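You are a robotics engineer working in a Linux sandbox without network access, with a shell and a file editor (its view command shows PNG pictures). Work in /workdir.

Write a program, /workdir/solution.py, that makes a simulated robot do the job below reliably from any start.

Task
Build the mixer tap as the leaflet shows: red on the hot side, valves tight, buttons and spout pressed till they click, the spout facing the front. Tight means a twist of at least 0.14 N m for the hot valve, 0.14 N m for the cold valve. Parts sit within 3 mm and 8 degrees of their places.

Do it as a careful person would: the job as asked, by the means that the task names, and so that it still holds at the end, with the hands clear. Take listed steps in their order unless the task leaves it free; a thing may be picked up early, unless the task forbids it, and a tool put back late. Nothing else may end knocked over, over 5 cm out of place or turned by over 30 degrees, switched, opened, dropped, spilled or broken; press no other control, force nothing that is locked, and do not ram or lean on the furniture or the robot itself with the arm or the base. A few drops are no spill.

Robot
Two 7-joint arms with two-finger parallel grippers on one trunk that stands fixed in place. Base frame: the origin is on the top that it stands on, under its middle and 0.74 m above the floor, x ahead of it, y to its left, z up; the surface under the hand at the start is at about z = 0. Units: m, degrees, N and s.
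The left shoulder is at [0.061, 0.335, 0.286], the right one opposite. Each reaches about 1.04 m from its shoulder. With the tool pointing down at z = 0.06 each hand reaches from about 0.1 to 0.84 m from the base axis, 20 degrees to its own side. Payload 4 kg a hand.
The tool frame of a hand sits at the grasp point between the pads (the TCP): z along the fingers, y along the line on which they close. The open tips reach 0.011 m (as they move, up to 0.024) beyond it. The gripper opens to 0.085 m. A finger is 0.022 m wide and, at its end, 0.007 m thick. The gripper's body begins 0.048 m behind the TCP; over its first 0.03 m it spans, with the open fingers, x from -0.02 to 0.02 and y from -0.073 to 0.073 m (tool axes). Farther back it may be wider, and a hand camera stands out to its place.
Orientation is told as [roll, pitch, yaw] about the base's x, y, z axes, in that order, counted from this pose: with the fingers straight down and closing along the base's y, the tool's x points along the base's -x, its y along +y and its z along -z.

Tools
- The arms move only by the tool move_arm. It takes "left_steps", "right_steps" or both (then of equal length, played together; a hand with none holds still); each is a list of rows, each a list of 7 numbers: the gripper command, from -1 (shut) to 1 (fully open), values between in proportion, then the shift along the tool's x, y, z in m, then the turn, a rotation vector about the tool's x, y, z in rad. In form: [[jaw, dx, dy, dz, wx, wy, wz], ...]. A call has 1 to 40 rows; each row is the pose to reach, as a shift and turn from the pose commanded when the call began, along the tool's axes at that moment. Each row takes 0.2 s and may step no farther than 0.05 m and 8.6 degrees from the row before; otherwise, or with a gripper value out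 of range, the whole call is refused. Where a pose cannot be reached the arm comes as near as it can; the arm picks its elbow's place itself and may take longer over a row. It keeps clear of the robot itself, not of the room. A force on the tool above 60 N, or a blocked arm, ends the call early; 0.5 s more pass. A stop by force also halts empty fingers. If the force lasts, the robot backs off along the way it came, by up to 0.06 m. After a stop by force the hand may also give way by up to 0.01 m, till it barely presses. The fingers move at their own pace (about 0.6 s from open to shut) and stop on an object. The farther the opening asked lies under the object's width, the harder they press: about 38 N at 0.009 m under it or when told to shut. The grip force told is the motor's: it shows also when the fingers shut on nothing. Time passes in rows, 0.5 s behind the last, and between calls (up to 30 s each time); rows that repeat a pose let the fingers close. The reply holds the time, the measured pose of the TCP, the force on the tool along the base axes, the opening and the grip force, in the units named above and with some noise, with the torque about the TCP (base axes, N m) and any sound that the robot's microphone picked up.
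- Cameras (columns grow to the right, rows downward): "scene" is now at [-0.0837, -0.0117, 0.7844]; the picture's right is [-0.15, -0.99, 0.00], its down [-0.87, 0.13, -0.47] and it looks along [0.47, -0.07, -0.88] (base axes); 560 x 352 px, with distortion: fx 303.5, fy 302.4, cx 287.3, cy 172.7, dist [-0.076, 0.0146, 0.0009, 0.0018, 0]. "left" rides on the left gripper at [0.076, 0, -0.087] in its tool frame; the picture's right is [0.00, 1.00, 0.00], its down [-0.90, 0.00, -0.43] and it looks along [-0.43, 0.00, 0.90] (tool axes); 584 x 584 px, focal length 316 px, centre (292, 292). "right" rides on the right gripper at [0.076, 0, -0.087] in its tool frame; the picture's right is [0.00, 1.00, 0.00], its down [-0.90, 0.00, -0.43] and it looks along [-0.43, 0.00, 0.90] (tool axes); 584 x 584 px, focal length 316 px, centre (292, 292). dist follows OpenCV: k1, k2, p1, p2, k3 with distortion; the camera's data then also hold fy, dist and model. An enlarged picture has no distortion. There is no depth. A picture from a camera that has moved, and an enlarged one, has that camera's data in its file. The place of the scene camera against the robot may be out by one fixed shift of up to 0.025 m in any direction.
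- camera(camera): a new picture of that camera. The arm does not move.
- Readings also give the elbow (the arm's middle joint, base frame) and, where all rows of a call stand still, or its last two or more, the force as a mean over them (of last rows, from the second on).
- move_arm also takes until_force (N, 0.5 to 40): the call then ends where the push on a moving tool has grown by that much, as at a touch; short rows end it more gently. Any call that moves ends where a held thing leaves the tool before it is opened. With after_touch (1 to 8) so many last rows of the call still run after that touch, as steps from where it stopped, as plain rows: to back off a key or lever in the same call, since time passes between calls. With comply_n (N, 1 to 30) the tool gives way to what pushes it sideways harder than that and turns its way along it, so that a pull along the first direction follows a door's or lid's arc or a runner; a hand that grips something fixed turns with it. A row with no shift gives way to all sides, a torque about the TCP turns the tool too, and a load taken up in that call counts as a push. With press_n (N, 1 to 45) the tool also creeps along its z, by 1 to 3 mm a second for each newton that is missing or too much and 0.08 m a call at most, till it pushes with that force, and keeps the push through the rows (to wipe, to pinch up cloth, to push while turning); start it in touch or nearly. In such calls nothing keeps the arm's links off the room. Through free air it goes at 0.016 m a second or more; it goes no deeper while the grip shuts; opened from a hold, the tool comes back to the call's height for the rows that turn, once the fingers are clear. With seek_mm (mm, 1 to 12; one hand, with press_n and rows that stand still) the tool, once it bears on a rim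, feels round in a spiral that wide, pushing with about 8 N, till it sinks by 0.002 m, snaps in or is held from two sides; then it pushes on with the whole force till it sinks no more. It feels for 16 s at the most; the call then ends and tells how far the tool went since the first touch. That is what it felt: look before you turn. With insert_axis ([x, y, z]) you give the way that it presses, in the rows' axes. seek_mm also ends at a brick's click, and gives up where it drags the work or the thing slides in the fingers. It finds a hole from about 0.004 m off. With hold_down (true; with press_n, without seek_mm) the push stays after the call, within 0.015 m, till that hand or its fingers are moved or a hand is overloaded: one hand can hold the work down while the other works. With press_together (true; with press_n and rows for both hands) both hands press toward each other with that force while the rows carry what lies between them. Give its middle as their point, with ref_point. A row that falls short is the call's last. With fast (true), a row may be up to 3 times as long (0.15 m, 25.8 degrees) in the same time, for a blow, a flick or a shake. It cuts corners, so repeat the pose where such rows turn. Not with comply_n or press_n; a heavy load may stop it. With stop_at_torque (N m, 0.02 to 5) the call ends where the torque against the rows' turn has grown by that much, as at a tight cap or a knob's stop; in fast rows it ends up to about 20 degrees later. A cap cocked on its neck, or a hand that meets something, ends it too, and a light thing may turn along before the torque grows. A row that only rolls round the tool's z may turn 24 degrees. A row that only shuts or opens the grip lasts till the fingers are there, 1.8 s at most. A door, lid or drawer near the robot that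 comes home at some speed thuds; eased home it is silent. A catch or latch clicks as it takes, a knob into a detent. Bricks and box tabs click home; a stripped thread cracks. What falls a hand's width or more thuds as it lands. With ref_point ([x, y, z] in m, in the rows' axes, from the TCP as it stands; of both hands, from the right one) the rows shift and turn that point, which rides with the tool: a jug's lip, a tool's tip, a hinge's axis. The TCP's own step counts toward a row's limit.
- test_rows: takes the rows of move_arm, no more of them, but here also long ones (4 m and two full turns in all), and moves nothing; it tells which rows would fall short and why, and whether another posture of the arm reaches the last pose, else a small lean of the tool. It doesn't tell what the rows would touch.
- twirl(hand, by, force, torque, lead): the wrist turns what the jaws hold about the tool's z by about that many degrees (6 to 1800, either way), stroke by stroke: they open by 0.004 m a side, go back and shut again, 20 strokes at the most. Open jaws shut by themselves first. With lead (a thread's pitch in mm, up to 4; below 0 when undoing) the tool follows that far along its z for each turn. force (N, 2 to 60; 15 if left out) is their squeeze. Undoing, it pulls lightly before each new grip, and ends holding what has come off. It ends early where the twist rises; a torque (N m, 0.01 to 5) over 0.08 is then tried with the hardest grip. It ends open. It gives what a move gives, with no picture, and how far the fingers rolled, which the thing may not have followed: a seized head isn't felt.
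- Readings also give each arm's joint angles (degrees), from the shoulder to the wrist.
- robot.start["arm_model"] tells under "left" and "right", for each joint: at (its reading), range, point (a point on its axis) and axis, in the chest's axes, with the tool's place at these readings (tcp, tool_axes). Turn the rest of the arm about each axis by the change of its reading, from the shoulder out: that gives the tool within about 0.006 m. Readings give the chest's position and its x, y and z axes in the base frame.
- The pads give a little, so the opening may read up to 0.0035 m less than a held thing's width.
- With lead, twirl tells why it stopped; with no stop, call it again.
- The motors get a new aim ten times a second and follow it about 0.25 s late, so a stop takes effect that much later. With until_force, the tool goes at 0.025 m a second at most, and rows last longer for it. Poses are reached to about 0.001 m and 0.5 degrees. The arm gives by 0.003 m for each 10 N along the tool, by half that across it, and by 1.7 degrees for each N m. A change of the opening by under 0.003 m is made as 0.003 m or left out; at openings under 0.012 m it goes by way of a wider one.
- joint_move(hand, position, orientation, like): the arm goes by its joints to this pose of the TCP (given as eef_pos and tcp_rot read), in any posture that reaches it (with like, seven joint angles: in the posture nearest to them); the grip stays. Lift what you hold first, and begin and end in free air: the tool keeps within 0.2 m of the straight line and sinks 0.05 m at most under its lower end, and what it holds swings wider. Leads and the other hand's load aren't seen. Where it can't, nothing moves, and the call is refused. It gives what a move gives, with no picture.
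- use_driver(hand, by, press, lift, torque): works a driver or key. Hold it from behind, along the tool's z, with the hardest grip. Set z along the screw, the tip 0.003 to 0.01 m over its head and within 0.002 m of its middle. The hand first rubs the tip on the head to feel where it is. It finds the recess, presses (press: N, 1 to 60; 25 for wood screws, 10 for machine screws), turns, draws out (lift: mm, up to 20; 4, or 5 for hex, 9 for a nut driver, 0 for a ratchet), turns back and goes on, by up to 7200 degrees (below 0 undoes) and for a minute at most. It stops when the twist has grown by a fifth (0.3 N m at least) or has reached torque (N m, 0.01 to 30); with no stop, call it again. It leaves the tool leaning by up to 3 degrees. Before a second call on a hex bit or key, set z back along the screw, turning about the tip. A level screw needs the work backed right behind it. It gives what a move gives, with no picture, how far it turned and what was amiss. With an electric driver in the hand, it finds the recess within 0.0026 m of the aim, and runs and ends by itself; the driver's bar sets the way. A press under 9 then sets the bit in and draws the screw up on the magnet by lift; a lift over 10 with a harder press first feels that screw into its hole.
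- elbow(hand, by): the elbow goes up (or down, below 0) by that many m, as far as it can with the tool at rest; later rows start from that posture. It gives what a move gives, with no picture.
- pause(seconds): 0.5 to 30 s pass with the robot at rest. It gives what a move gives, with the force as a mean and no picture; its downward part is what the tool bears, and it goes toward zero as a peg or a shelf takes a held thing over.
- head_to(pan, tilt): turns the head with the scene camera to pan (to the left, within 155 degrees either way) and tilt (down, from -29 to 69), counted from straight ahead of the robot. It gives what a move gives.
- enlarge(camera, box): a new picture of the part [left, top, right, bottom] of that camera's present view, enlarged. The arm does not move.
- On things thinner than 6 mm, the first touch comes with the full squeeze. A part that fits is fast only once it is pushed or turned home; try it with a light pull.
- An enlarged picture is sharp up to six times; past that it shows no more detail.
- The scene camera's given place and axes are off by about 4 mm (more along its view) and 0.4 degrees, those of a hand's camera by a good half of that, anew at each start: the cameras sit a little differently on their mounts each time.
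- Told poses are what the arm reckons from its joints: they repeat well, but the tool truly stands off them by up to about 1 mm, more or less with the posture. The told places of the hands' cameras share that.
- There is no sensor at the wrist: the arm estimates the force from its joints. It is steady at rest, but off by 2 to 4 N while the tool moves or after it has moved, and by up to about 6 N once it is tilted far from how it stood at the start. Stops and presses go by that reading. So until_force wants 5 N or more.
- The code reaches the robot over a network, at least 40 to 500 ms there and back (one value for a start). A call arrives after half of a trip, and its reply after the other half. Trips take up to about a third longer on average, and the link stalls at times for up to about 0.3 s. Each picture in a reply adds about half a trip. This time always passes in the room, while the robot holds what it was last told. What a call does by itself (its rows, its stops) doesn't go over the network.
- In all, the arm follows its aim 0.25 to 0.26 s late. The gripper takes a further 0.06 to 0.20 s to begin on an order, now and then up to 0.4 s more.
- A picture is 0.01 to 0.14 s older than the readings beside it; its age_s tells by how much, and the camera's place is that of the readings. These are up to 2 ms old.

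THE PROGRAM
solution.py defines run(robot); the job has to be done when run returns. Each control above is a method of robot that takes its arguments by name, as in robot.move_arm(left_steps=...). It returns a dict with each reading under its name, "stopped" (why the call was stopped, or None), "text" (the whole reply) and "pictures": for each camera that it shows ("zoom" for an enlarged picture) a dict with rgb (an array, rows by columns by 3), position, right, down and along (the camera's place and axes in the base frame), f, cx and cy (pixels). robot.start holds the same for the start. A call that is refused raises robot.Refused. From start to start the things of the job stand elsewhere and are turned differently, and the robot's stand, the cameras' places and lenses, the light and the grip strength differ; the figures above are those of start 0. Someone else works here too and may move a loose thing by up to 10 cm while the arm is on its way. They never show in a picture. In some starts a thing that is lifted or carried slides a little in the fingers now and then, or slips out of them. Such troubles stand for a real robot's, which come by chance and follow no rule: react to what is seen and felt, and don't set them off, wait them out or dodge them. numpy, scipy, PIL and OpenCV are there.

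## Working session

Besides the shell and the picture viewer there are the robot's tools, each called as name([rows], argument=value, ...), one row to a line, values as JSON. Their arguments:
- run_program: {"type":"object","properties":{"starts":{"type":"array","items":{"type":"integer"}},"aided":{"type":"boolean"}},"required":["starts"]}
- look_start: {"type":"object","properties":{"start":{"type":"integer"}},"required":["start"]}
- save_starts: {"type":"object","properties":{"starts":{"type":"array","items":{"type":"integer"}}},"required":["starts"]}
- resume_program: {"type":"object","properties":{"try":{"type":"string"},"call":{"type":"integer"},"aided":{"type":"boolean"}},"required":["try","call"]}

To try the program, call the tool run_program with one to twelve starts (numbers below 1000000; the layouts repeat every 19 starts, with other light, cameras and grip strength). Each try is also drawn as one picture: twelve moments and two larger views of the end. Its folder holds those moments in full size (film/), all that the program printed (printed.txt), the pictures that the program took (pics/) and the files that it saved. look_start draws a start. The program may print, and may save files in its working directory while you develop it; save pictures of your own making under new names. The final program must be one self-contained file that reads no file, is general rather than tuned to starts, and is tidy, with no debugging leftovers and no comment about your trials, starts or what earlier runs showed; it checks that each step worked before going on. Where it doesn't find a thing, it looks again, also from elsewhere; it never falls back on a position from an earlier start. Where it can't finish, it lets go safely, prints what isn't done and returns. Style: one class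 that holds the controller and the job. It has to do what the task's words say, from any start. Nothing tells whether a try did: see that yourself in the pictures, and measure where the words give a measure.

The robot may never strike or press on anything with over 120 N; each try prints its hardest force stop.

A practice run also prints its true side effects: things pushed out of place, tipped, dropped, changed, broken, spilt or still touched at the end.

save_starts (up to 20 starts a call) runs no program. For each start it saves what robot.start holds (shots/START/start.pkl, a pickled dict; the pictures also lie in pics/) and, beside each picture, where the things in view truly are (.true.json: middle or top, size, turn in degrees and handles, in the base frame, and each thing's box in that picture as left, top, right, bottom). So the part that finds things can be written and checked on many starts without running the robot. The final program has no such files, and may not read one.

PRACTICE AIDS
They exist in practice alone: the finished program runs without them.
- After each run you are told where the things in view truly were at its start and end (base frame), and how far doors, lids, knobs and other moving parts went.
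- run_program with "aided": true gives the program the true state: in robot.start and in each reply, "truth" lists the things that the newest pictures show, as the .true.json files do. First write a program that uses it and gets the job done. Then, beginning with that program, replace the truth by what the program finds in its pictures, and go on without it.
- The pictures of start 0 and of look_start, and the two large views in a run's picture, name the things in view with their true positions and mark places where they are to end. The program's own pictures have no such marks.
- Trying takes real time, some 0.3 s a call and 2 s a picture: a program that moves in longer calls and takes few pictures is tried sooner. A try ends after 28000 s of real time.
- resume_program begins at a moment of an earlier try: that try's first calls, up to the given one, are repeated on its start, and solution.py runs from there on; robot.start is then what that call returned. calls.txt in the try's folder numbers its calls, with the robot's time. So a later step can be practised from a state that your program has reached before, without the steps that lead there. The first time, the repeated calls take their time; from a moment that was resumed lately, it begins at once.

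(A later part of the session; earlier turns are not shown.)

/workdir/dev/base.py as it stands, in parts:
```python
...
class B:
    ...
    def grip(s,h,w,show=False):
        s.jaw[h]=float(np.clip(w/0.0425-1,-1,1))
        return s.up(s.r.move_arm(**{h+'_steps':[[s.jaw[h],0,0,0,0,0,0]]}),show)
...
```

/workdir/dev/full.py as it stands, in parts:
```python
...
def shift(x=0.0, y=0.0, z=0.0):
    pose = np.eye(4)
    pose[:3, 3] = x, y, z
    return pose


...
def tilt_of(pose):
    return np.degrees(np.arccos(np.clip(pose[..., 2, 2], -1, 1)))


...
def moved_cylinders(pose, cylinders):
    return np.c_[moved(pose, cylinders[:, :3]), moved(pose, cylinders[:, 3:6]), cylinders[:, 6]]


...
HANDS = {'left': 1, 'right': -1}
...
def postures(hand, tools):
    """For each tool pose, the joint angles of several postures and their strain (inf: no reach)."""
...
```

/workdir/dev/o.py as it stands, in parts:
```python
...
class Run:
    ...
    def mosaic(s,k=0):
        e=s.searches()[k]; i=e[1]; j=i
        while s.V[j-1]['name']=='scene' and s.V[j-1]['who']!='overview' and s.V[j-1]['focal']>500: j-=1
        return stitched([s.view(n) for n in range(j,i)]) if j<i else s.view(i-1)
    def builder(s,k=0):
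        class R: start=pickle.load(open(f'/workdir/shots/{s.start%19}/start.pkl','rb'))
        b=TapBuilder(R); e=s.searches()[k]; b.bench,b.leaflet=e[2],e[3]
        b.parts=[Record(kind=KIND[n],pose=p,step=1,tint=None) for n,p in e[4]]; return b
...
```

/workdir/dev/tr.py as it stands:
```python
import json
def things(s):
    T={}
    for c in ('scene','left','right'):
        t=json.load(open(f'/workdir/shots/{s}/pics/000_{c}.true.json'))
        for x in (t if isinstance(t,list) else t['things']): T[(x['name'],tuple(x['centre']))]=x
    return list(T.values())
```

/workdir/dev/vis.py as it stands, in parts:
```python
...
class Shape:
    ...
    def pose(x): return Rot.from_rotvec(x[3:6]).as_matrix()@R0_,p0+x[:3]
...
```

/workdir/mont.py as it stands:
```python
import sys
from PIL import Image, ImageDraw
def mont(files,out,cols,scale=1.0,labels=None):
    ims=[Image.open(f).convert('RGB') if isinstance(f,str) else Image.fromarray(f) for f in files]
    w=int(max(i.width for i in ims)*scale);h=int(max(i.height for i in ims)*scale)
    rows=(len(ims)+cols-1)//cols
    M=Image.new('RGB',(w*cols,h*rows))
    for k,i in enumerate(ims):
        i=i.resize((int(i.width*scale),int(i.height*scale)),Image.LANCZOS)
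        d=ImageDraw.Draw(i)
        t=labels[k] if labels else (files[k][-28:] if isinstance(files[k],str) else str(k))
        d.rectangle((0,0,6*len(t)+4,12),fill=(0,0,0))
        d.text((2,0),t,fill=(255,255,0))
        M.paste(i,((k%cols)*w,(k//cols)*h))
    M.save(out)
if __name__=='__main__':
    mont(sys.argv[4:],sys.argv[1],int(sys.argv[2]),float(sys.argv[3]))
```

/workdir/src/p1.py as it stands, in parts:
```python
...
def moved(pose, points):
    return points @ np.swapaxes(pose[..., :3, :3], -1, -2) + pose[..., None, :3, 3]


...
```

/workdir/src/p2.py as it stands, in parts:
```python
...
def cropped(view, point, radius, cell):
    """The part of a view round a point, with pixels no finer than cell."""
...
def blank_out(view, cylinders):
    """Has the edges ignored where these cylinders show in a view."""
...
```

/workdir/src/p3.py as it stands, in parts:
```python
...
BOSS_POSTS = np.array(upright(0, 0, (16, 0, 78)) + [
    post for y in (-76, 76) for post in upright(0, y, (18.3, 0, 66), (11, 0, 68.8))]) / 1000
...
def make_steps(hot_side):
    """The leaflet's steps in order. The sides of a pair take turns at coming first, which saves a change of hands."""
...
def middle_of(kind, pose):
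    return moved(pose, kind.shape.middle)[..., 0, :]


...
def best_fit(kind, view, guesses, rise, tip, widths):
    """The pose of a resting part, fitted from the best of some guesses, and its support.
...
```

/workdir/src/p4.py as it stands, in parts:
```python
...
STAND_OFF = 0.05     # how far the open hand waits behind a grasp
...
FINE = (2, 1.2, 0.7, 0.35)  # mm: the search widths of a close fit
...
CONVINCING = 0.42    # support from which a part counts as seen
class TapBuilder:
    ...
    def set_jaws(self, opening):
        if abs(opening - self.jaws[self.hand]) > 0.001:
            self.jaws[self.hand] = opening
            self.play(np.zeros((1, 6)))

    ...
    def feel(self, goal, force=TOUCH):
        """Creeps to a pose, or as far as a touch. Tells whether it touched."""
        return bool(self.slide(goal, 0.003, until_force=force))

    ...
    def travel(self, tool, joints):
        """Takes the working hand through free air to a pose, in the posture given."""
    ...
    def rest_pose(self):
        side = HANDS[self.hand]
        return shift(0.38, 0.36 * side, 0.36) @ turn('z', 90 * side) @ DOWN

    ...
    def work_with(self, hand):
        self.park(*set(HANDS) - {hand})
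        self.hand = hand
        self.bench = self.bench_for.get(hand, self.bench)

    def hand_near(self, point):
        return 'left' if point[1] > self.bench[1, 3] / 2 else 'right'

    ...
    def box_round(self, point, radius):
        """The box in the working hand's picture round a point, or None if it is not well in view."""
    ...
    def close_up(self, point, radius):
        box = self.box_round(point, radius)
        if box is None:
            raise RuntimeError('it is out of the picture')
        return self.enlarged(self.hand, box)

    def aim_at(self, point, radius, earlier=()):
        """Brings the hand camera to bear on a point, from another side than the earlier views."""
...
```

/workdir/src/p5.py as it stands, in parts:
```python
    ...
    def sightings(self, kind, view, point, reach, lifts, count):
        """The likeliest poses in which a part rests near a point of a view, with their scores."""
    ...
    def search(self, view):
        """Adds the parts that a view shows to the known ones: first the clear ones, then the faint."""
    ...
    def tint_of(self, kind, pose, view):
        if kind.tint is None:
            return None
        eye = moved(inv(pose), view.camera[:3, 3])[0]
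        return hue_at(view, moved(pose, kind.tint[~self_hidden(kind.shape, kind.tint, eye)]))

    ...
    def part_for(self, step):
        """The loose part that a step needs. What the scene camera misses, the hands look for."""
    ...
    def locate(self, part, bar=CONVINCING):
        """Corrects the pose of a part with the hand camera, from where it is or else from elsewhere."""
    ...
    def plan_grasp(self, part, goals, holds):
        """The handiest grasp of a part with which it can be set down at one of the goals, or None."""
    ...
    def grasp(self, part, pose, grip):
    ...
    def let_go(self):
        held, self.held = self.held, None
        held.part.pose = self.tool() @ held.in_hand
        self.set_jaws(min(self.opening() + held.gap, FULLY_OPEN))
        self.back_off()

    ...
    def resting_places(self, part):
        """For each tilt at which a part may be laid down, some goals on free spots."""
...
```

```bash
cd /workdir; cat src/p5.py
```

```text
    # ---- finding the parts

    def sightings(self, kind, view, point, reach, lifts, count):
        """The likeliest poses in which a part rests near a point of a view, with their scores."""
        poses = shift(*point - self.bench[:3, 3]) @ self.bench @ kind.rests @ shift(*-kind.shape.middle)
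        hulls, ray = moved(poses, kind.shape.hull), view.camera[:3, 3] - point
        rises = np.add.outer(lifts, (self.floor(hulls) - hulls[..., 2]).max(1))
        poses = np.tile(poses, (len(lifts), 1, 1))
        poses[:, :3, 3] += np.outer(rises, ray / ray[2])
        near = cropped(view, point, kind.size + reach, kind.cell)
        poses, scores = slide_over(kind.shape, near, poses, reach)
        return varied_best(kind, poses, scores * (1 + favour(poses)), count)

    def missing(self, kind):
        return len(sides_of(kind)) - sum(part.kind is kind for part in self.parts)

    def leads_for(self, kind, view):
        """Parts of one kind that a view may show, each with the evidence for it."""
        spots, crowd = busy_spots(view, min(kind.size, 0.06))
        x, y, _ = moved(inv(self.bench), spots).T
        on_leaflet = (x > LEAFLET_FOOT + 0.02) & (abs(y - self.leaflet) < LEAFLET_WIDTH / 2 + 0.03)
        crowd *= (abs(y) < SIDE_WALL) & (x > FRONT_EDGE) & (x < BACK_WALL) & ~on_leaflet
        leads = [(*self.sightings(kind, view, spots[i], kind.size, (0.002,), 4), crowd[i])
                 for i in np.argsort(-crowd)[:int(0.4 / kind.size) + 2] if crowd[i]]
        for guesses, _, clutter in sorted(leads, key=lambda lead: -lead[1][0] - 0.2 * lead[2])[:7]:
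            near = cropped(view, middle_of(kind, guesses[0]), kind.size + 0.01, kind.cell / 2)
            pose, seen = best_fit(kind, near, guesses, 0.0005, 0.05, (1.6, 1.1, 0.8))
            if not any(lead.kind is kind and norm(middle_of(kind, lead.pose) - middle_of(kind, pose)) < 0.012
                       for lead in self.false_leads):
                yield Record(kind=kind, pose=pose, tint=self.tint_of(kind, pose, near), step=None, sure=False,
                             evidence=(seen + 0.15 * clutter - 0.26) * np.sqrt(kind.size))

    def search(self, view):
        """Adds the parts that a view shows to the known ones: first the clear ones, then the faint."""
        blank_out(view, self.things()[len(POSTS):])
        for bar in (0.05, 0):
            leads = [lead for kind in KINDS if self.missing(kind) for lead in self.leads_for(kind, view)]
            for part in sorted(leads, key=lambda lead: -lead.evidence):
                unclaimed = sample(view.rgb, project(view, moved(part.pose, part.kind.shape.hull)))[:, 3].mean()
                if part.evidence > bar and unclaimed > 0.5 and self.missing(part.kind):
                    self.parts.append(part)
                    blank_out(view, solids_of(part))

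    def tint_of(self, kind, pose, view):
        if kind.tint is None:
            return None
        eye = moved(inv(pose), view.camera[:3, 3])[0]
        return hue_at(view, moved(pose, kind.tint[~self_hidden(kind.shape, kind.tint, eye)]))

    def survey(self):
        """Finds all loose parts anew, with the scene camera."""
        self.park(*HANDS)
        corners = [(x, y, 0.02) for x in (-0.25, 0.3) for y in (-SIDE_WALL, SIDE_WALL)]
        corners = project(self.overview(), moved(self.bench, np.array(corners)))
        self.parts = [part for part in self.parts if part.step]
        view = self.mosaic('scene', corners.min(0), corners.max(0), 4)
        blank_out(view, moved_cylinders(self.bench, BOSS_POSTS))
        self.search(view)
        self.lost_track = False

    def part_for(self, step):
        """The loose part that a step needs. What the scene camera misses, the hands look for."""
        def candidates():
            return [part for part in self.parts
                    if part.kind is step.kind and not part.step and part.tint in (step.tint, None)]

        if self.lost_track or not candidates():
            self.survey()
        for x, y in product((0.05, -0.15, 0.22), (0.12, -0.12, 0.4, -0.4)):
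            if not candidates():
                point = moved(self.bench, np.array([x, y, 0.02]))[0]
                self.work_with(self.hand_near(point))
                with suppress(RuntimeError):
                    self.aim_at(point, 0.12)
                    self.search(self.close_up(point, 0.17))
        if not candidates():
            self.false_leads.clear()
            raise RuntimeError('it is nowhere to be seen')
        place = (self.bench @ step.goals[0])[:3, 3]
        return min(candidates(), key=lambda part: norm(part.pose[:3, 3] - place) + (part.tint != step.tint))

    def locate(self, part, bar=CONVINCING):
        """Corrects the pose of a part with the hand camera, from where it is or else from elsewhere."""
        kind, views = part.kind, []
        middle, radius = middle_of(kind, part.pose), kind.size + 0.015
        for look in range(3):
            if look:
                self.aim_at(middle, radius, views)
            if self.box_round(middle, radius) is None:
                continue
            views.append(self.close_up(middle, radius))
            guesses = [part.pose]
            if not part.step:
                guesses += list(self.sightings(kind, views[-1], middle, 0.015, (0, 0.005, 0.01), 4)[0])
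            pose, seen = best_fit(kind, cropped(views[-1], middle, radius, kind.cell / 3), guesses, 0.006, 0.2, FINE)
            if seen >= (CONVINCING if look else bar):
                part.pose, part.tint = pose, self.tint_of(kind, pose, views[-1]) or part.tint
                return
        self.parts = [other for other in self.parts if other is not part]
        self.false_leads.append(part)
        self.lost_track = True
        raise RuntimeError('it is not where it was expected')

    def check_hold(self):
        """Looks at how the part lies in the fingers. Tells how far that is from what was thought."""
        kind, before = self.held.part.kind, self.held.in_hand
        view = self.close_up(middle_of(kind, self.tool() @ before), kind.size + 0.008)
        tool, pads = self.tool(), shift(z=tip_reach(self.opening()) - 0.005)
        middle = middle_of(kind, tool @ before)
        guesses = np.array([tool @ shift(z=z) @ pads @ turn('y', angle) @ inv(pads) @ before
                            for z, angle in product((-0.004, 0, 0.004, 0.008), range(-36, 37, 9))])
        coarse, near = (cropped(view, middle, kind.size + 0.008, kind.cell / fine) for fine in (1, 3))
        guesses, _ = varied_best(kind, *slide_over(kind.shape, coarse, guesses, 0.006), 3)
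        spread = [0.003, 0.001, 0.003, 0.02, 0.1, 0.05]
        fits = [fit(kind.shape, [near], guess, spread, FINE, tool) for guess in (tool @ before, *guesses)]
        pose, (seen,) = max(fits, key=lambda result: result[1][0] + 0.05 * (result is fits[0]))
        if seen >= 0.8 * CONVINCING:
            self.held.in_hand = inv(tool) @ pose
            self.held.part.tint = self.tint_of(kind, pose, view) or self.held.part.tint
        return norm(moved(before, kind.shape.hull) - moved(self.held.in_hand, kind.shape.hull), axis=1).max()

    def place_seen(self, step, goal):
        """A goal, shifted to where the hand camera sees the place for it."""
        middle = moved(self.bench @ step.axis, step.kind.place.middle)[0]
        if self.box_round(middle, 0.04) is None:
            return goal
        view = cropped(self.close_up(middle, 0.04), middle, 0.04, 0.00025)
        spread = [0.001, 0.001, 0.0003, 1e-6, 1e-6, 1e-6]
        pose, (seen,) = fit(step.kind.place, [view], self.bench @ step.axis, spread, FINE[1:])
        offset = (pose - self.bench @ step.axis)[:2, 3]
        return shift(*offset) @ goal if seen >= CONVINCING and norm(offset) < 0.003 else goal

    # ---- taking and setting down

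    def ways_to_put(self, hand, part, goals, in_hand, width, gap, least=0.0001):
        """The goals (in the bench frame) at which a hand can set a part down and leave it.

        Gives these goals and the tool's pose as it hovers over each, with joint angles and strain.
        """
        goals = self.bench @ goals
        ends = goals @ inv(in_hand)
        hovers = ends.copy()
        hovers[:, :2, 3] -= 0.035 * ends[:, :2, 0]
        hovers[:, 2, 3] += HOVER - moved(goals, part.kind.shape.hull)[..., 2].min(1)
        stations = [(hovers, width), (ends @ shift(z=-STAND_OFF), width + gap), (ends, width + gap), (ends, width)]
        index, joints, strain = self.workable(hand, stations, part, least)
        return goals[index], hovers[index], joints, strain

    def plan_grasp(self, part, goals, holds):
        """The handiest grasp of a part with which it can be set down at one of the goals, or None."""
        spun = part.pose @ turn('z', np.arange(0, 360, part.kind.period))
        near, best = self.hand_near(part.pose[:3, 3]), None
        options = [(grip.cost + 60 * (hand != near) + 40 * GAPS.index(gap), grip, hand, gap)
                   for grip, hand, gap in product(holds, HANDS, GAPS)]
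        for cost, grip, hand, gap in sorted(options, key=lambda option: option[0]):
            if best and cost + 20 > best.cost:
                break
            grasps, opening = spun @ grip.tool, grip.width + gap
            stations = [(grasps @ shift(z=-STAND_OFF), opening), (shift(z=0.05) @ grasps, grip.width),
                        (grasps @ shift(z=-0.015), opening), (grasps, opening), (grasps, grip.width)]
            index, joints, strain = self.workable(hand, stations, part)
            if not len(index):
                continue
            _, _, ends, end_strain = self.ways_to_put(hand, part, goals, inv(grip.tool), grip.width, GAPS[-1])
            if not len(ends):
                continue
            costs = (cost + strain + 0.4 * abs(joints - self.joints(hand)).max(1)
                     + (0.3 * abs(joints[:, None] - ends).max(2) + end_strain).min(1))
            if not best or costs.min() < best.cost:
                best = Record(cost=costs.min(), hand=hand, grip=grip, opening=opening, goals=goals,
                              grasp=grasps[index[costs.argmin()]], joints=joints[costs.argmin()])
        return best

    def take(self, part, choices, holds, tint=None):
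        """Grasps a part so as to suit the first workable one of some choices of goals. Gives that choice."""
        bar = CONVINCING
        for _ in range(5):
            plan = next(filter(None, (self.plan_grasp(part, goals, holds) for goals in choices)), None)
            before = part.pose
            if plan:
                self.work_with(plan.hand)
                self.set_jaws(plan.opening)
                self.travel(plan.grasp @ shift(z=-STAND_OFF), plan.joints)
            elif bar == CONVINCING:
                self.work_with(self.hand_near(part.pose[:3, 3]))
                self.aim_at(middle_of(part.kind, part.pose), part.kind.size + 0.015)
            else:
                break
            self.locate(part, bar)
            bar = 0.7 * CONVINCING
            if tint and part.tint not in (tint, None):
                raise RuntimeError('that is the one of the other colour')
            if plan:
                grasp = followed(part.kind, before, part.pose) @ plan.grasp
                distance, angle = apart(self.tool() @ shift(z=STAND_OFF), grasp)
                if distance < 0.0025 and angle < 4:
                    self.grasp(part, grasp, plan.grip)
                    return plan.goals
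        raise RuntimeError('there is no way to grasp it')

    def grasp(self, part, pose, grip):
        if self.feel(pose):
            if apart(self.tool(), pose)[0] > 0.003:
                raise RuntimeError('the fingers met something')
            self.slide(shift(z=0.0008) @ self.tool())
        self.set_jaws(0)
        if not -0.005 < self.opening() - grip.width < 0.005:
            self.set_jaws(grip.width + GAPS[0])
            raise RuntimeError('the fingers did not close on it')
        self.held = Record(part=part, in_hand=inv(self.tool()) @ part.pose, lean=grip.lean, gap=GAPS[-1],
                           origin=inv(self.bench) @ part.pose, setbacks=0)

    def lift(self):
        start, part = self.tool(), self.held.part
        rise = self.headroom(part, start @ self.held.in_hand)
        if self.feel(shift(z=0.015) @ start, 15):
            self.let_go()
            raise RuntimeError('it does not come up freely')
        self.slide(shift(z=rise) @ start, 0.02)

    def carry_to(self, goals):
        """Brings the held part over one of some goals, and gives that goal in the base frame."""
        held = self.held
        for _ in range(3):
            for held.gap in GAPS:
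                ends, hovers, joints, strain = self.ways_to_put(self.hand, held.part, goals, held.in_hand,
                                                                self.opening(), held.gap, -0.002)
                if len(ends):
                    break
            else:
                raise RuntimeError('it cannot be set down as it is held')
            best = (abs(joints - self.joints()).max(1) + strain).argmin()
            self.travel(hovers[best], joints[best])
            if self.check_hold() < 0.003:
                break
        return ends[best]

    def hold_over(self, goal, height):
        """Brings the held part straight over a goal, then down to a height over it."""
        above = shift(z=height) @ goal @ inv(self.held.in_hand)
        self.slide(shift(z=max(self.tool()[2, 3] - above[2, 3], 0)) @ above)
        self.settle(above)

    def let_go(self):
        held, self.held = self.held, None
        held.part.pose = self.tool() @ held.in_hand
        self.set_jaws(min(self.opening() + held.gap, FULLY_OPEN))
        self.back_off()

    def back_off(self):
        self.slide(self.tool() @ shift(z=-STAND_OFF), 0.015, rest=1)

    def set_down(self, goals):
        goal = self.carry_to(goals)
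        self.hold_over(goal, 0.02)
        self.feel(shift(z=-0.004) @ goal @ inv(self.held.in_hand))
        self.let_go()

    def resting_places(self, part):
        """For each tilt at which a part may be laid down, some goals on free spots."""
        kind = part.kind
        spots = np.array([(x, y, 0.03) for x in np.arange(-0.12, 0.16, 0.03) for y in np.arange(-0.3, 0.31, 0.03)])
        spots = spots[abs(spots[:, 0] + BOARD_SIZE[0] / 2 - BOARD_MIDDLE) > kind.size + 0.01]
        room = self.clearance(self.hand, moved(self.bench, spots + [0, 0, 0.05])[:, None], 0, part)
        room = np.minimum(room, cylinder_gaps(moved(self.bench, spots), self.things(part)))
        spots = [spots[np.argmax(room - (side * spots[:, 1] < 0.12))] for side in (1, -1)]
        for tilt in kind.lays:
            if tilt < tilt_of(part.pose) - 20 or tilt == kind.lays[0]:
                goals = np.array([shift(*spot) @ turn('z', heading) @ turn('y', tilt) @ turn('z', spin)
                                  @ shift(*-kind.shape.middle) for spot, heading, spin
                                  in product(spots, range(0, 360, 30), (kind.spins[0], kind.spins[0] + 180))])
                hulls = moved(self.bench @ goals, kind.shape.hull)
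                goals[:, 2, 3] += (self.floor(hulls) - hulls[..., 2]).max(1)
                yield goals

    # ---- putting a part home

    def downward(self):
        return (-self.tool()[2, :3]).tolist()

    def insert(self, step):
        """Lowers the held part onto its place."""
        kind = step.kind
        goal = self.place_seen(step, self.carry_to(step.goals))
        if self.held.part.tint != step.tint and self.tint_by_elimination(self.held.part) != step.tint:
            self.held.setbacks += 2
            raise RuntimeError('its colour does not show it to be the right one')
        for _ in range(3):
            self.hold_over(goal, kind.entry - kind.home + 0.006)
            if self.check_hold() < 0.0008:
                break
        self.clicked = False

        def gap():
            return (self.tool() @ self.held.in_hand - goal)[2, 3]

        self.feel(shift(z=-0.0015) @ goal @ inv(self.held.in_hand))
        if gap() > kind.slack:
            self.feel(shift(z=-gap() - 0.0015) @ self.tool(), TOUCH + 2)
        if gap() > kind.slack + 0.002 * (kind.fastening == 'snap'):
            self.play(np.zeros((5, 6)), press_n=10, seek_mm=3, insert_axis=self.downward())
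            self.feel(shift(z=-gap() - 0.0015) @ self.tool())
        if kind.fastening == 'snap' and gap() < kind.slack + 0.002:
            self.press()
        if gap() > kind.slack:
            raise RuntimeError('it does not go onto its place')

    def tint_by_elimination(self, part):
        others = [other.tint for other in self.parts if other.kind is part.kind and other is not part]
        return part.tint or {'red': 'blue', 'blue': 'red'}.get(others[0] if others else None)

    def press(self):
        """Presses the held part till it clicks, or else shows by a light pull that it is fast."""
        for force in (20, 28, 36):
            if not self.clicked:
                self.play(np.zeros((10, 6)), press_n=force, insert_axis=self.downward())
        if not self.clicked:
            self.slide(shift(z=0.0005) @ self.tool(), rest=2)
            if not self.feel(shift(z=0.006) @ self.tool(), 6):
                raise RuntimeError('it does not click in')

    def tighten(self):
        """Screws the held valve down, and nips it up against its seat."""
        held, self.held = self.held, None
        open_wide = held.part.kind.grips[0].width + 0.012
        for _ in range(5):
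            if self.call('twirl', hand=self.hand, by=1500, force=15, torque=0.2, lead=THREAD_PITCH)['stopped']:
                self.jaws[self.hand] = open_wide
                self.play(np.outer(np.radians([0, -20, -40, -60, -60]), np.eye(6)[5]))
                self.set_jaws(0)
                gripped = abs(self.opening() - held.part.kind.grips[0].width) < 0.005
                stopped = self.play(np.outer(np.radians(np.arange(1.5, 61, 1.5)), np.eye(6)[5]), stop_at_torque=TIGHT)
                self.set_jaws(open_wide)
                if gripped and stopped:
                    held.part.pose = shift(z=-held.part.kind.travel) @ held.part.pose
                    self.back_off()
                    return
        self.jaws[self.hand] = open_wide
        raise RuntimeError('it does not come tight')

    def swivel(self, step, angle):
        """Turns a part that sits on its place about its axis."""
        part = step.part
        self.take(part, [step.goals], part.kind.grips)
        axis = inv(self.tool()) @ self.bench @ step.axis
        angles = np.linspace(0, angle, int(abs(angle) / 5) + 2)[1:]
        self.play([as_step(axis @ turn('z', a) @ inv(axis)) for a in [*angles, angle]], stop_at_torque=1)
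        self.let_go()

    def inspect(self, step):
        """Sees that a part sits on its place, and turns it the right way where that matters."""
        part, kind = step.part, step.kind
        for _ in range(4):
            self.locate(part)
            offset = inv(self.bench @ step.goals[0]) @ shift(z=kind.travel) @ part.pose
            if norm(offset[:2, 3]) > 0.0025 or abs(offset[2, 3]) > kind.slack or tilt_of(offset) > 5:
                step.doubts += 1
                if step.doubts % 2:
                    self.aim_at(middle_of(kind, part.pose), kind.size + 0.015, [Record(camera=self.tool() @ HAND_CAMERA)])
                    continue
                part.step = step.part = None
                raise RuntimeError('it does not sit on its place')
            error = wrapped(heading_of(offset), kind.period)
            if not kind.aligned or abs(error) < 4:
                return
            self.swivel(step, -error)
        raise RuntimeError('it does not stay turned the right way')

    def install(self, step):
        """Does what is left to do of one step."""
        kind = step.kind
        if step.part and not any(part is step.part for part in self.parts):
            step.part = None
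        while not step.part and not self.held:
            part = self.part_for(step)
            goals = self.take(part, [step.goals, *self.resting_places(part)], kind.grips, step.tint)
            self.lift()
            if goals is not step.goals:
                self.set_down(goals)
                step.turnovers += 1
                if step.turnovers % 3 == 0:
                    raise RuntimeError('it does not come to lie so that it can be fitted')
        if not step.part:
            self.insert(step)
            step.part, self.held.part.step, step.fast = self.held.part, step, kind.fastening != 'thread'
            step.part.pose = self.tool() @ self.held.in_hand
            if step.fast or self.held.lean:
                self.let_go()
        if not step.fast:
            if not self.held:
                self.take(step.part, [step.goals], [grip for grip in kind.grips if not grip.lean])
            self.tighten()
            step.fast = True
        self.inspect(step)

    # ---- the whole job

    def recover(self, for_good=False):
        """After a setback, brings the working hand clear. A part that keeps failing is put back."""
        with suppress(RuntimeError):
            if self.held and self.held.part.step:
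                self.let_go()
            elif self.held:
                self.held.setbacks += 1
                if self.feel(shift(z=max(HOVER - (self.tool() @ self.held.in_hand)[2, 3], 0.001)) @ self.tool(), 15):
                    self.let_go()
                elif for_good or self.held.setbacks > 1:
                    self.put_back()
            elif self.tool()[2, 3] < 0.16:
                self.set_jaws(max(self.jaws[self.hand], min(self.opening() + GAPS[-1], FULLY_OPEN)))
                self.back_off()

    def put_back(self):
        for goals in (self.held.origin[None], *self.resting_places(self.held.part)):
            with suppress(RuntimeError):
                if self.held:
                    self.set_down(goals)

    def persist(self, title, action, *arguments):
        """Tries an action several times. Tells whether it succeeded."""
        for tries_left in range(7, -1, -1):
            try:
                action(*arguments)
                return True
            except (RuntimeError, self.robot.Refused) as setback:
                print(f'{title}: {setback}')
                self.recover(for_good=not tries_left)
        return False

    def review(self, step):
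        self.work_with(self.hand_near((self.bench @ step.axis)[:3, 3]))
        if step.part:
            self.aim_at(middle_of(step.kind, step.part.pose), step.kind.size + 0.015)
        self.install(step)

    def build(self):
        if not self.persist('finding the bench', self.get_bearings):
            print('Not done: nothing is fitted, as the bench was not found.')
            return
        steps = make_steps(self.hot_side)
        undone = list(dropwhile(lambda step: self.persist(step.title, self.install, step), steps))
        if not undone:
            undone = [step for step in steps[:-1] if step.kind.aligned and not self.persist(step.title, self.review, step)]
        self.persist('clearing the hands', self.park, *HANDS)
        print('Not done: ' + ', '.join(step.title for step in undone) + '.' if undone else 'The tap is built.')


def run(robot):
    TapBuilder(robot).build()
```

```bash
cd /workdir; for f in dev/o.py dev/log.py dev/mk.sh dev/s4.py dev/s4.sh dev/s5.py dev/t1.py dev/t2.py; do echo "#### $f"; cat $f; done
```

```text
#### dev/o.py
# offline helpers
import sys, pickle, glob, json, time, os
sys.path.insert(0,'/workdir'); sys.path.insert(0,'/workdir/dev')
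exec(''.join(open(f'/workdir/src/p{i}.py').read() for i in (1,2,3,4,5)))
from mont import mont
from tr import things as true_things
np.set_printoptions(precision=2, suppress=True, linewidth=200)
KIND={k.name:k for k in KINDS}
class Run:
    def __init__(s,d):
        s.d=d if d.startswith('/') else '/workdir/runs/'+d; s.log=pickle.load(open(s.d+'/log.pkl','rb')); s.files=sorted(glob.glob(s.d+'/pics/*_zoom.png'))
        s.start=int(s.d.split('start')[-1]); s.V=s.log['views']; assert len(s.files)==len(s.V),(len(s.files),len(s.V))
    def view(s,i):
        m=s.V[i]; return make_view(cv2.imread(s.files[i])[:,:,::-1].copy(),m['focal'],m['centre'],m['camera'],m['opening'])
    def searches(s): return [e for e in s.log['events'] if e[0]=='search']
    def mosaic(s,k=0):
        e=s.searches()[k]; i=e[1]; j=i
        while s.V[j-1]['name']=='scene' and s.V[j-1]['who']!='overview' and s.V[j-1]['focal']>500: j-=1
        return stitched([s.view(n) for n in range(j,i)]) if j<i else s.view(i-1)
    def builder(s,k=0):
        class R: start=pickle.load(open(f'/workdir/shots/{s.start%19}/start.pkl','rb'))
        b=TapBuilder(R); e=s.searches()[k]; b.bench,b.leaflet=e[2],e[3]
        b.parts=[Record(kind=KIND[n],pose=p,step=1,tint=None) for n,p in e[4]]; return b
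def draw(view,shape,pose,img=None,col=(0,255,0),s=1):
    img=(cv2.resize(view.rgb[...,:3],None,fx=s,fy=s,interpolation=cv2.INTER_CUBIC) if s!=1 else view.rgb[...,:3].copy()) if img is None else img
    L=outline(shape,view,inv(view.camera)@pose)
    for (u,v),w in zip(L.pixel*s,L.weight): cv2.circle(img,(int(u*16-8),int(v*16-8)),12,col,-1,cv2.LINE_AA,4)
    return img
def save(img,n): cv2.imwrite('/workdir/v/'+n+'.png',img[:,:,::-1])
def ps(p): return f'{(1000*p[:3,3]).round(1)} t{tilt_of(p):.1f} h{heading_of(p):.0f}'
def oldview(n,opening=None):
    d=json.load(open(n+'.json')); c=np.eye(4); c[:3]=np.c_[d['right'],d['down'],d['along'],d['position']]
    return make_view(cv2.imread(n+'.png')[:,:,::-1].copy(),d['f'],(d['cx'],d['cy']),c,opening)
#### dev/log.py


# ======== development logging ========
import pickle, time, json, traceback
np.set_printoptions(precision=1, suppress=True, linewidth=200)
LOG = {'views': [], 'events': [], 'truth': {}}
def _mm(p): return (1000 * np.asarray(p)).round(1)
def _pose(p): return f'{_mm(p[:3,3])} t{tilt_of(p):.1f} h{heading_of(p):.0f}'
_fit, _best_fit = fit, best_fit
LAST = {}
def best_fit(kind, view, guesses, rise, tip, widths):
    pose, seen = _best_fit(kind, view, guesses, rise, tip, widths)
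    if view.opening is not None and rise > 0.005: print(f'      look#{len(LOG["views"])-1} {kind.name} seen {seen:.2f} {_pose(pose)}', DEV.err(kind, pose))
    return pose, seen
def fit(shape, views, pose, spread, *a):
    r = _fit(shape, views, pose, spread, *a); LAST.setdefault('fits', []).append(r[1][0]); return r
class Dev(TapBuilder):
    ncall = 0
    def say(self, *a): print(f'[{self.readings["clock"]:6.1f} c{self.ncall} cpu{time.process_time():.0f}]', *a)
    def err(self, kind, pose):
        T = [t for t in self.readings.get('truth', []) if kind.name in t['name'].split()[-1]]
        if not T: return ''
        m = middle_of(kind, pose); t = min(T, key=lambda t: norm(m - t['centre']))
        return f'| err {_mm(m - t["centre"])} true tilt {t["tilt"]} yaw {t["yaw"]}'
    def call(self, control, **arguments):
        self.ncall += 1
        try: r = super().call(control, **arguments)
        except self.robot.Refused as e:
            self.ncall -= 1; self.say('REFUSED', control, e); raise
        for line in r['text'].splitlines():
            if line.startswith('heard') or line.startswith('fingers rolled'): self.say('   ', line[:100])
        if r['stopped'] and 'until_force' not in arguments: self.say('    stopped', control, r['stopped'][:90])
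        return r
    def enlarged(self, camera, box):
        v = super().enlarged(camera, box)
        LOG['views'].append(dict(name=camera, focal=v.focal, centre=v.centre, camera=v.camera, opening=v.opening, call=self.ncall, bench=self.bench,
                                 tool=self.tool(), truth=self.readings.get('truth'), mount=self.mounts[camera],
                                 held=self.held and (self.held.part.kind.name, self.held.in_hand), who=traceback.extract_stack()[-3].name))
        return v
    def calibrate(self, hand):
        super().calibrate(hand); self.say('calibrated', hand, _pose(self.bench), 'mount', _mm(as_step(self.mounts[hand])), 'drift', _mm(self.drift[hand]), 'hot', self.hot_side)
    def find_bench(self):
        LAST.clear(); r = super().find_bench(); self.say('bench', _pose(r[1]), 'leaflet', round(self.leaflet, 3), 'seen', round(LAST['fits'][-1], 2)); return r
    def search(self, view):
        n = len(self.parts); LOG['events'].append(('search', len(LOG['views']), self.bench, self.leaflet, [(p.kind.name, p.pose) for p in self.parts]))
        super().search(view); self.say('search')
        for p in self.parts[n:]:
            e = self.err(p.kind, p.pose)
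            if not QUIET: print('     ', p.kind.name, p.tint, _pose(p.pose), e)
    def locate(self, part, *a):
        LOG['events'].append(('locate', len(LOG['views']), part.kind.name, part.pose, bool(part.step)))
        super().locate(part, *a)
    def grasp(self, part, pose, grip):
        super().grasp(part, pose, grip); self.say('grasped', part.kind.name, self.hand, 'lean', grip.lean, 'cost', grip.cost, 'opening', self.opening(), 'tool', _pose(self.tool() @ DOWN))
    def check_hold(self):
        LAST.clear(); b = self.held.in_hand; r = super().check_hold(); k = self.held.part.kind
        d = inv(b) @ self.held.in_hand
        print(f'      hold#{len(LOG["views"])-1} moved {1000*r:.1f} seen {np.round(LAST["fits"],2).tolist()} d {_mm(middle_of(k,self.held.in_hand)-middle_of(k,b))} tilt {tilt_of(d):.1f} spin {heading_of(d):.1f}', self.err(k, self.tool() @ self.held.in_hand)); return r
    def place_seen(self, step, goal):
        LAST.clear(); g = super().place_seen(step, goal); print(f'      place#{len(LOG["views"])-1}', np.round(LAST.get('fits', []), 2).tolist(), _mm((g - goal)[:2, 3])); return g
    def feel(self, goal, force=TOUCH):
        r = super().feel(goal, force)
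        if r: self.say('    touch', force, 'short by', _mm((self.tool() - goal)[:3, 3]))
        return r
    def play(self, steps, **o):
        a = self.tool(); r = super().play(steps, **o)
        if 'press_n' in o or 'stop_at_torque' in o: self.say('    ', {k: v for k, v in o.items() if k != 'insert_axis'}, 'went', _mm((self.tool() - a)[:3, 3]), round(apart(a, self.tool())[1], 1), self.readings[self.hand + '_moment'])
        return r
    def install(self, step):
        self.say('==', step.title); super().install(step)
        o = inv(self.bench @ step.goals[0]) @ shift(z=step.kind.travel) @ step.part.pose; self.say('   done', step.title, _pose(o))
    def set_down(self, goals):
        self.say('set_down'); super().set_down(goals)
    def job(self): self.build()
QUIET = False
def run(robot):
    global DEV
    DEV = Dev(robot)
    try: DEV.job()
    finally:
        DEV.say('end'); pickle.dump(LOG, open('log.pkl', 'wb'))
#### dev/mk.sh
#!/bin/bash
# mk.sh [tail]: builds solution.py, with an optional development tail
cd /workdir; cat src/p1.py src/p2.py src/p3.py src/p4.py src/p5.py > dev/full.py
if [ -n "$1" ]; then cat dev/full.py "$@" > solution.py; else cp dev/full.py solution.py; fi
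python3 -m py_compile solution.py
#### dev/s4.py
exec(open('/workdir/dev/o.py').read())
for n in sys.argv[1:]:
    r=Run(n); v=r.mosaic(); T=true_things(r.start); b=r.builder(); t0=time.process_time(); blank_out(v,moved_cylinders(b.bench,BOSS_POSTS)); b.search(v); o=[]
    for t in T:
        nm=t['name'].split()[-1]
        if nm not in KIND: continue
        c=[p for p in b.parts if p.kind.name==nm]
        p=min(c,key=lambda p:norm(middle_of(p.kind,p.pose)-t['centre'])) if c else None
        e=1000*norm(middle_of(p.kind,p.pose)-t['centre']) if p else 999
        want={'hot':'red','cold':'blue'}.get(t['name'].split()[0])
        if e>(12 if nm!='spout' else 15) or abs(tilt_of(p.pose)-t['tilt'])>14 or p.tint!=want: o.append(f"{t['name']} e{e:.0f} t{tilt_of(p.pose) if p else 0:.0f}/{t['tilt']} {p and p.tint}")
    print(n,f'{time.process_time()-t0:.0f}s',o)
#### dev/s4.sh
export OPENBLAS_NUM_THREADS=1; cd /workdir; (python3 dev/s4.py 009_start0 009_start1 009_start10 009_start16 010_start2 010_start3 & python3 dev/s4.py 010_start4 010_start7 010_start13 010_start14 010_start15 010_start17; wait)
#### dev/s5.py
exec(open('/workdir/dev/o.py').read())
ims=[]
for n in sys.argv[1:]:
    r=Run(n); v=r.mosaic(); b=r.builder(); blank_out(v,moved_cylinders(b.bench,BOSS_POSTS)); b.search(v); img=v.rgb[...,:3].copy()
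    for p in b.parts: draw(v,p.kind.shape,p.pose,img); u=project(v,middle_of(p.kind,p.pose)); cv2.putText(img,p.kind.name,(int(u[0])+20,int(u[1])-20),0,0.5,(255,255,0))
    s,c=busy_spots(v,0.06)
    for i,j in enumerate(np.argsort(-c)[:14]): u=project(v,s[j]); cv2.putText(img,str(i),(int(u[0]),int(u[1])),0,0.6,(255,0,255),2)
    w=img.shape[1]; ims.append(img[30:520,w//2-620:w//2+620])
save(np.vstack(ims),'a')
#### dev/t1.py
def _job(self):
    self.get_bearings(); self.survey()
Dev.job = _job
#### dev/t2.py
def _job(self):
    self.get_bearings()
    self.search = lambda view: LOG['events'].append(('search', len(LOG['views']), self.bench, self.leaflet, []))
    self.survey()
Dev.job = _job
Dev.say = lambda self,*a: print(*a) if a[0] in('calibrated','REFUSED') else None
```

```bash
cd /workdir; python3 - <<'E'
import re
s=open('src/p1.py').read()
s=s.replace("return points @ np.swapaxes(pose[..., :3, :3], -1, -2) + pose[..., None, :3, 3]","return np.atleast_2d(points) @ np.swapaxes(pose[..., :3, :3], -1, -2) + pose[..., None, :3, 3]")
open('src/p1.py','w').write(s)
E
bash dev/s4.sh
```

```text
010_start4 9s []
010_start7 13s []
010_start13 16s []
010_start14 16s []
010_start15 15s ['valve cover e9 t175/0 None']
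010_start17 12s []
009_start0 16s []
009_start1 14s ['valve cover e13 t84/90 None', 'valve cover e16 t0/0 None']
009_start10 16s []
009_start16 12s []
010_start2 16s ['cross handle e13 t16/13 None', 'cross handle e34 t44/37 None']
010_start3 14s ['valve cover e10 t0/22 None']
```

```bash
cd /workdir; export OPENBLAS_NUM_THREADS=1; python3 dev/s5.py 009_start1 010_start2 010_start15
```

```text
(no output)
```

View /workdir/v/a.png

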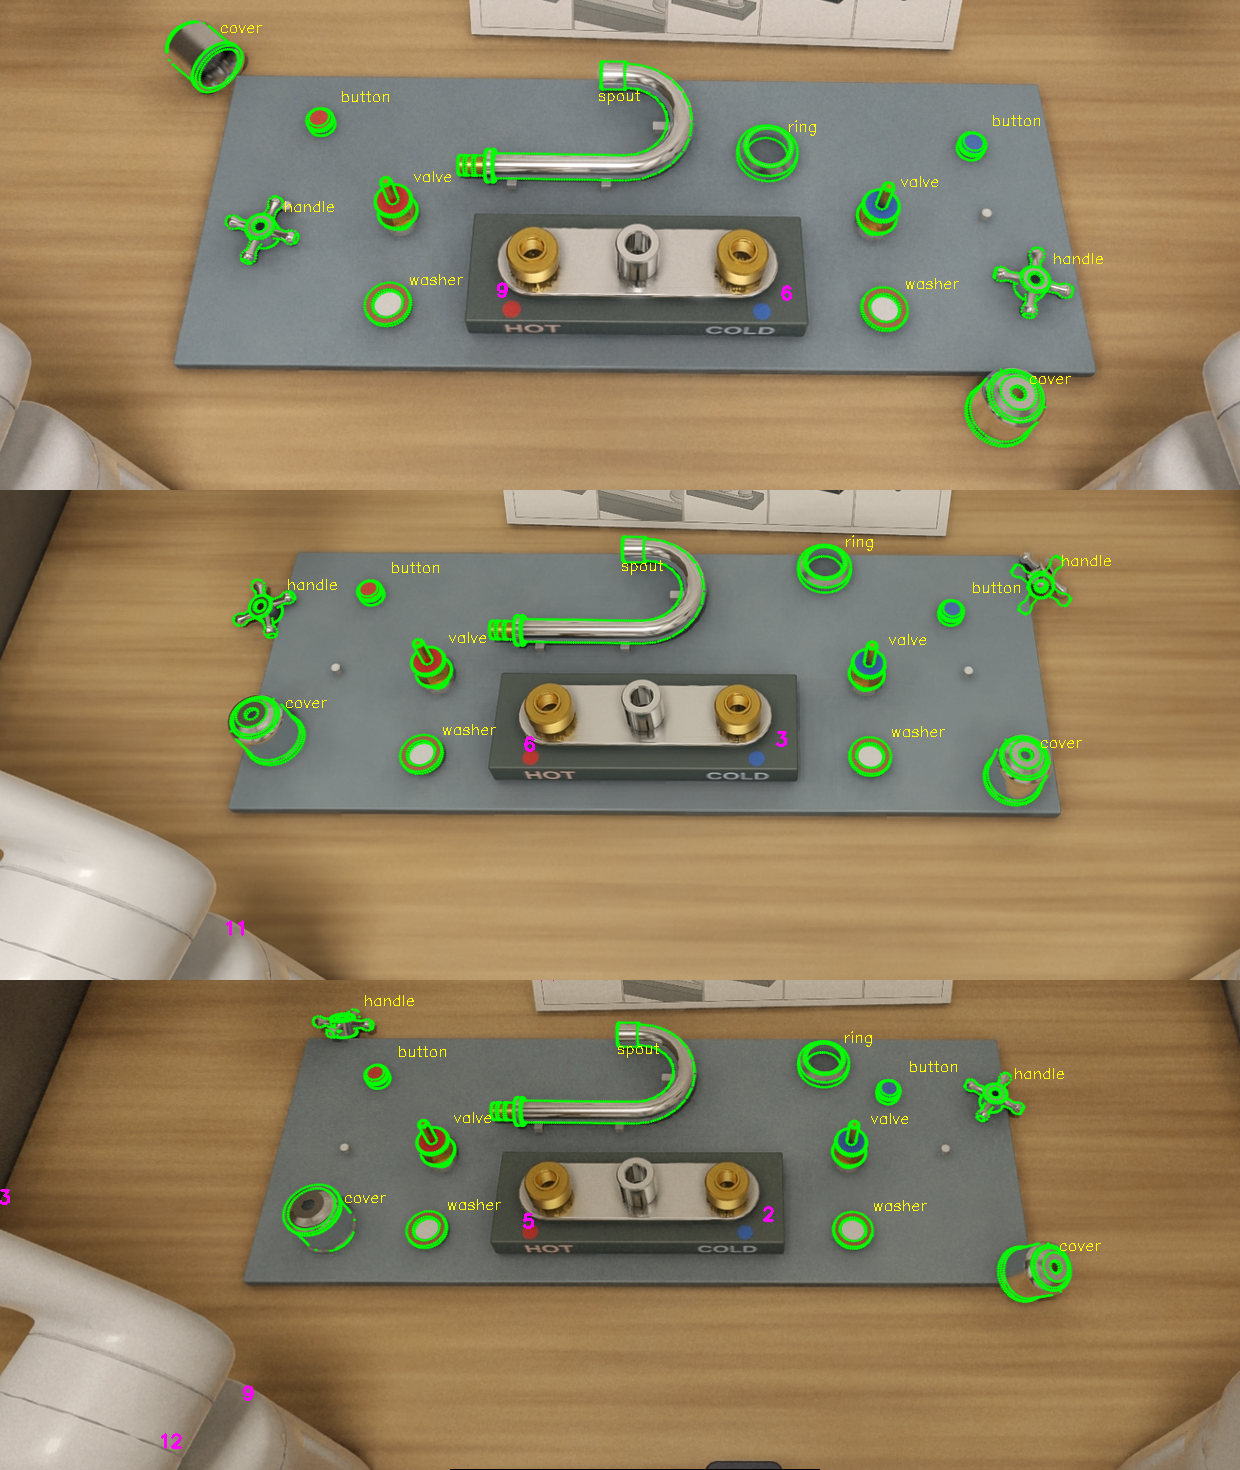

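```bash
cd /workdir; python3 - <<'E'
s=open('src/p5.py').read()
a=s.index("    def locate(self"); b=s.index("    def check_hold")
s=s[:a]+'''    def locate(self, part):
        """Corrects the pose of a part with the hand camera, from where it is or else from elsewhere."""
        kind, views = part.kind, []
        reach = 0.012 if part.sure or part.step else 0.03
        middle, radius = middle_of(kind, part.pose), kind.size + reach
        for look in range(3):
            if look:
                self.aim_at(middle, radius, views)
            if self.box_round(middle, radius) is None:
                continue
            views.append(self.close_up(middle, radius))
            guesses = [part.pose]
            if not part.step:
                guesses += list(self.sightings(kind, views[-1], middle, reach, (0, 0.005, 0.01), 4)[0])
            pose, seen = best_fit(kind, cropped(views[-1], middle, radius, kind.cell / 3), guesses, 0.006, 0.2, FINE)
            if seen >= CONVINCING * (0.7 if part.sure and not look else 1):
                part.pose, part.tint, part.sure = pose, self.tint_of(kind, pose, views[-1]) or part.tint, True
                return
        self.forget(part)
        raise RuntimeError('it is not where it was expected')

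    def forget(self, part):
        self.parts = [other for other in self.parts if other is not part]
        self.false_leads.append(part)
        self.lost_track = True

'''+s[b:]
a=s.index("        bar = CONVINCING\n"); b=s.index("            if tint and part.tint not in")
s=s[:a]+'''        for _ in range(5):
            plan, before = None, part.pose
            if part.sure or tilt_of(before) < 10:
                plan = next(filter(None, (self.plan_grasp(part, goals, holds) for goals in choices)), None)
            if plan:
                self.work_with(plan.hand)
                self.set_jaws(plan.opening)
                self.travel(plan.grasp @ shift(z=-STAND_OFF), plan.joints)
            elif part.sure:
                break
            else:
                self.work_with(self.hand_near(before[:3, 3]))
                self.aim_at(middle_of(part.kind, before), part.kind.size + 0.015)
            self.locate(part)
'''+s[b:]
s=s.replace('''        raise RuntimeError('there is no way to grasp it')
''','''        part.sure = False
        raise RuntimeError('there is no way to grasp it')
''')
s=s.replace('''    def grasp(self, part, pose, grip):
        if self.feel(pose):''','''    def grasp(self, part, pose, grip):
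        part.sure = False
        if self.feel(pose):''')
s=s.replace('''            self.let_go()
            raise RuntimeError('it does not come up freely')''','''            self.let_go()
            self.forget(part)
            raise RuntimeError('it does not come up freely')''')
open('src/p5.py','w').write(s)
E
cat > dev/pl.py <<'E'
exec(open('/workdir/dev/o.py').read())
def rest(b):
    for h in HANDS:
        b.hand=h; j,s=postures(h,b.rest_pose()[None]); q=j[0][s[0].argmin()]; b.rest_joints[h]=q; b.readings={**b.readings,h+'_joint angles':q}
for n in sys.argv[1:]:
    r=Run(n); v=r.mosaic(); b=r.builder(); blank_out(v,moved_cylinders(b.bench,BOSS_POSTS)); b.search(v); rest(b); b.lost_track=False
    out=[]
    for st in make_steps(1):
        p=b.part_for(st); t0=time.process_time(); ch=[st.goals,*b.resting_places(p)]
        for k,g in enumerate(ch):
            pl=b.plan_grasp(p,g,p.kind.grips)
            if pl: break
        out.append(f"{st.title}(t{tilt_of(p.pose):.0f}) "+(f"{'REGRASP ' if k else ''}{pl.hand[0]} l{pl.grip.lean} c{pl.grip.cost:.0f}/{pl.cost:.0f}" if pl else 'NONE')+f" {time.process_time()-t0:.1f}s")
        p.step=st; p.pose=shift(z=-st.kind.travel)@b.bench@st.goals[0]
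    print(n,'; '.join(out))
E
export OPENBLAS_NUM_THREADS=1; (python3 dev/pl.py 009_start0 009_start1 009_start10 & python3 dev/pl.py 009_start16 010_start2 010_start3; wait)
```

```text
009_start16 hot washer(t0) l l10 c15/53 0.2s; cold washer(t0) l l0 c0/95 0.4s; cold valve(t0) r l0 c0/27 0.1s; hot valve(t0) l l0 c0/26 0.1s; hot cover(t86) l l80 c120/197 0.6s; cold cover(t89) NONE 1.4s; cold handle(t0) r l0 c0/44 0.0s; hot handle(t0) l l-10 c15/62 0.1s; hot button(t0) l l0 c0/30 0.0s; cold button(t0) r l0 c0/30 0.0s; ring(t0) r l0 c0/26 0.0s; spout(t89) REGRASP l l65 c122/157 0.2s
010_start2 hot washer(t0) l l10 c15/58 0.1s; cold washer(t0) r l0 c0/27 0.0s; cold valve(t0) r l0 c0/23 0.0s; hot valve(t0) l l0 c0/25 0.0s; hot cover(t0) l l-10 c15/50 0.1s; cold cover(t0) r l-10 c15/52 0.1s; cold handle(t44) l l0 c0/115 0.3s; hot handle(t16) l l0 c0/40 0.0s; hot button(t0) l l0 c0/28 0.0s; cold button(t0) r l0 c0/26 0.0s; ring(t0) r l0 c0/22 0.0s; spout(t91) l l50 c100/200 0.2s
010_start3 hot washer(t0) l l10 c15/54 0.1s; cold washer(t0) r l0 c0/28 0.0s; cold valve(t0) r l0 c0/23 0.1s; hot valve(t0) l l0 c0/25 0.0s; hot cover(t0) l l-10 c15/53 0.1s; cold cover(t0) r l20 c30/70 0.2s; cold handle(t0) r l0 c0/40 0.0s; hot handle(t0) l l0 c0/31 0.0s; hot button(t0) l l0 c0/27 0.0s; cold button(t0) r l0 c0/24 0.0s; ring(t0) r l0 c0/22 0.0s; spout(t90) REGRASP l l65 c122/155 0.2s
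009_start0 hot washer(t0) r l0 c0/94 0.4s; cold washer(t0) l l0 c0/95 0.4s; cold valve(t0) r l0 c0/27 0.0s; hot valve(t0) l l0 c0/26 0.0s; hot cover(t23) l l0 c0/36 0.1s; cold cover(t0) r l-32 c48/90 0.3s; cold handle(t0) r l-10 c15/57 0.0s; hot handle(t45) l l-20 c60/124 0.4s; hot button(t0) l l0 c0/29 0.0s; cold button(t0) r l0 c0/31 0.0s; ring(t0) r l0 c0/25 0.0s; spout(t89) REGRASP l l65 c122/156 0.2s
009_start1 hot washer(t0) l l10 c15/56 0.1s; cold washer(t0) l l0 c0/95 0.4s; cold valve(t0) r l0 c0/27 0.0s; hot valve(t0) l l0 c0/26 0.0s; hot cover(t84) l l-65 c98/162 0.3s; cold cover(t0) r l-32 c48/95 0.3s; cold handle(t0) r l-20 c60/111 0.3s; hot handle(t0) l l-10 c15/54 0.0s; hot button(t0) l l0 c0/30 0.0s; cold button(t0) r l0 c0/32 0.0s; ring(t0) r l0 c0/25 0.0s; spout(t90) REGRASP l l50 c100/157 0.3s
009_start10 hot washer(t0) l l10 c15/56 0.1s; cold washer(t0) r l10 c15/55 0.1s; cold valve(t0) r l0 c0/27 0.0s; hot valve(t0) l l0 c0/26 0.0s; hot cover(t90) l l80 c120/230 0.5s; cold cover(t13) r l-45 c68/116 0.4s; cold handle(t0) r l0 c0/33 0.0s; hot handle(t43) l l-32 c103/144 0.2s; hot button(t0) l l0 c0/28 0.0s; cold button(t0) r l0 c0/31 0.0s; ring(t0) r l0 c0/25 0.0s; spout(t89) REGRASP l l65 c122/157 0.2s
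```

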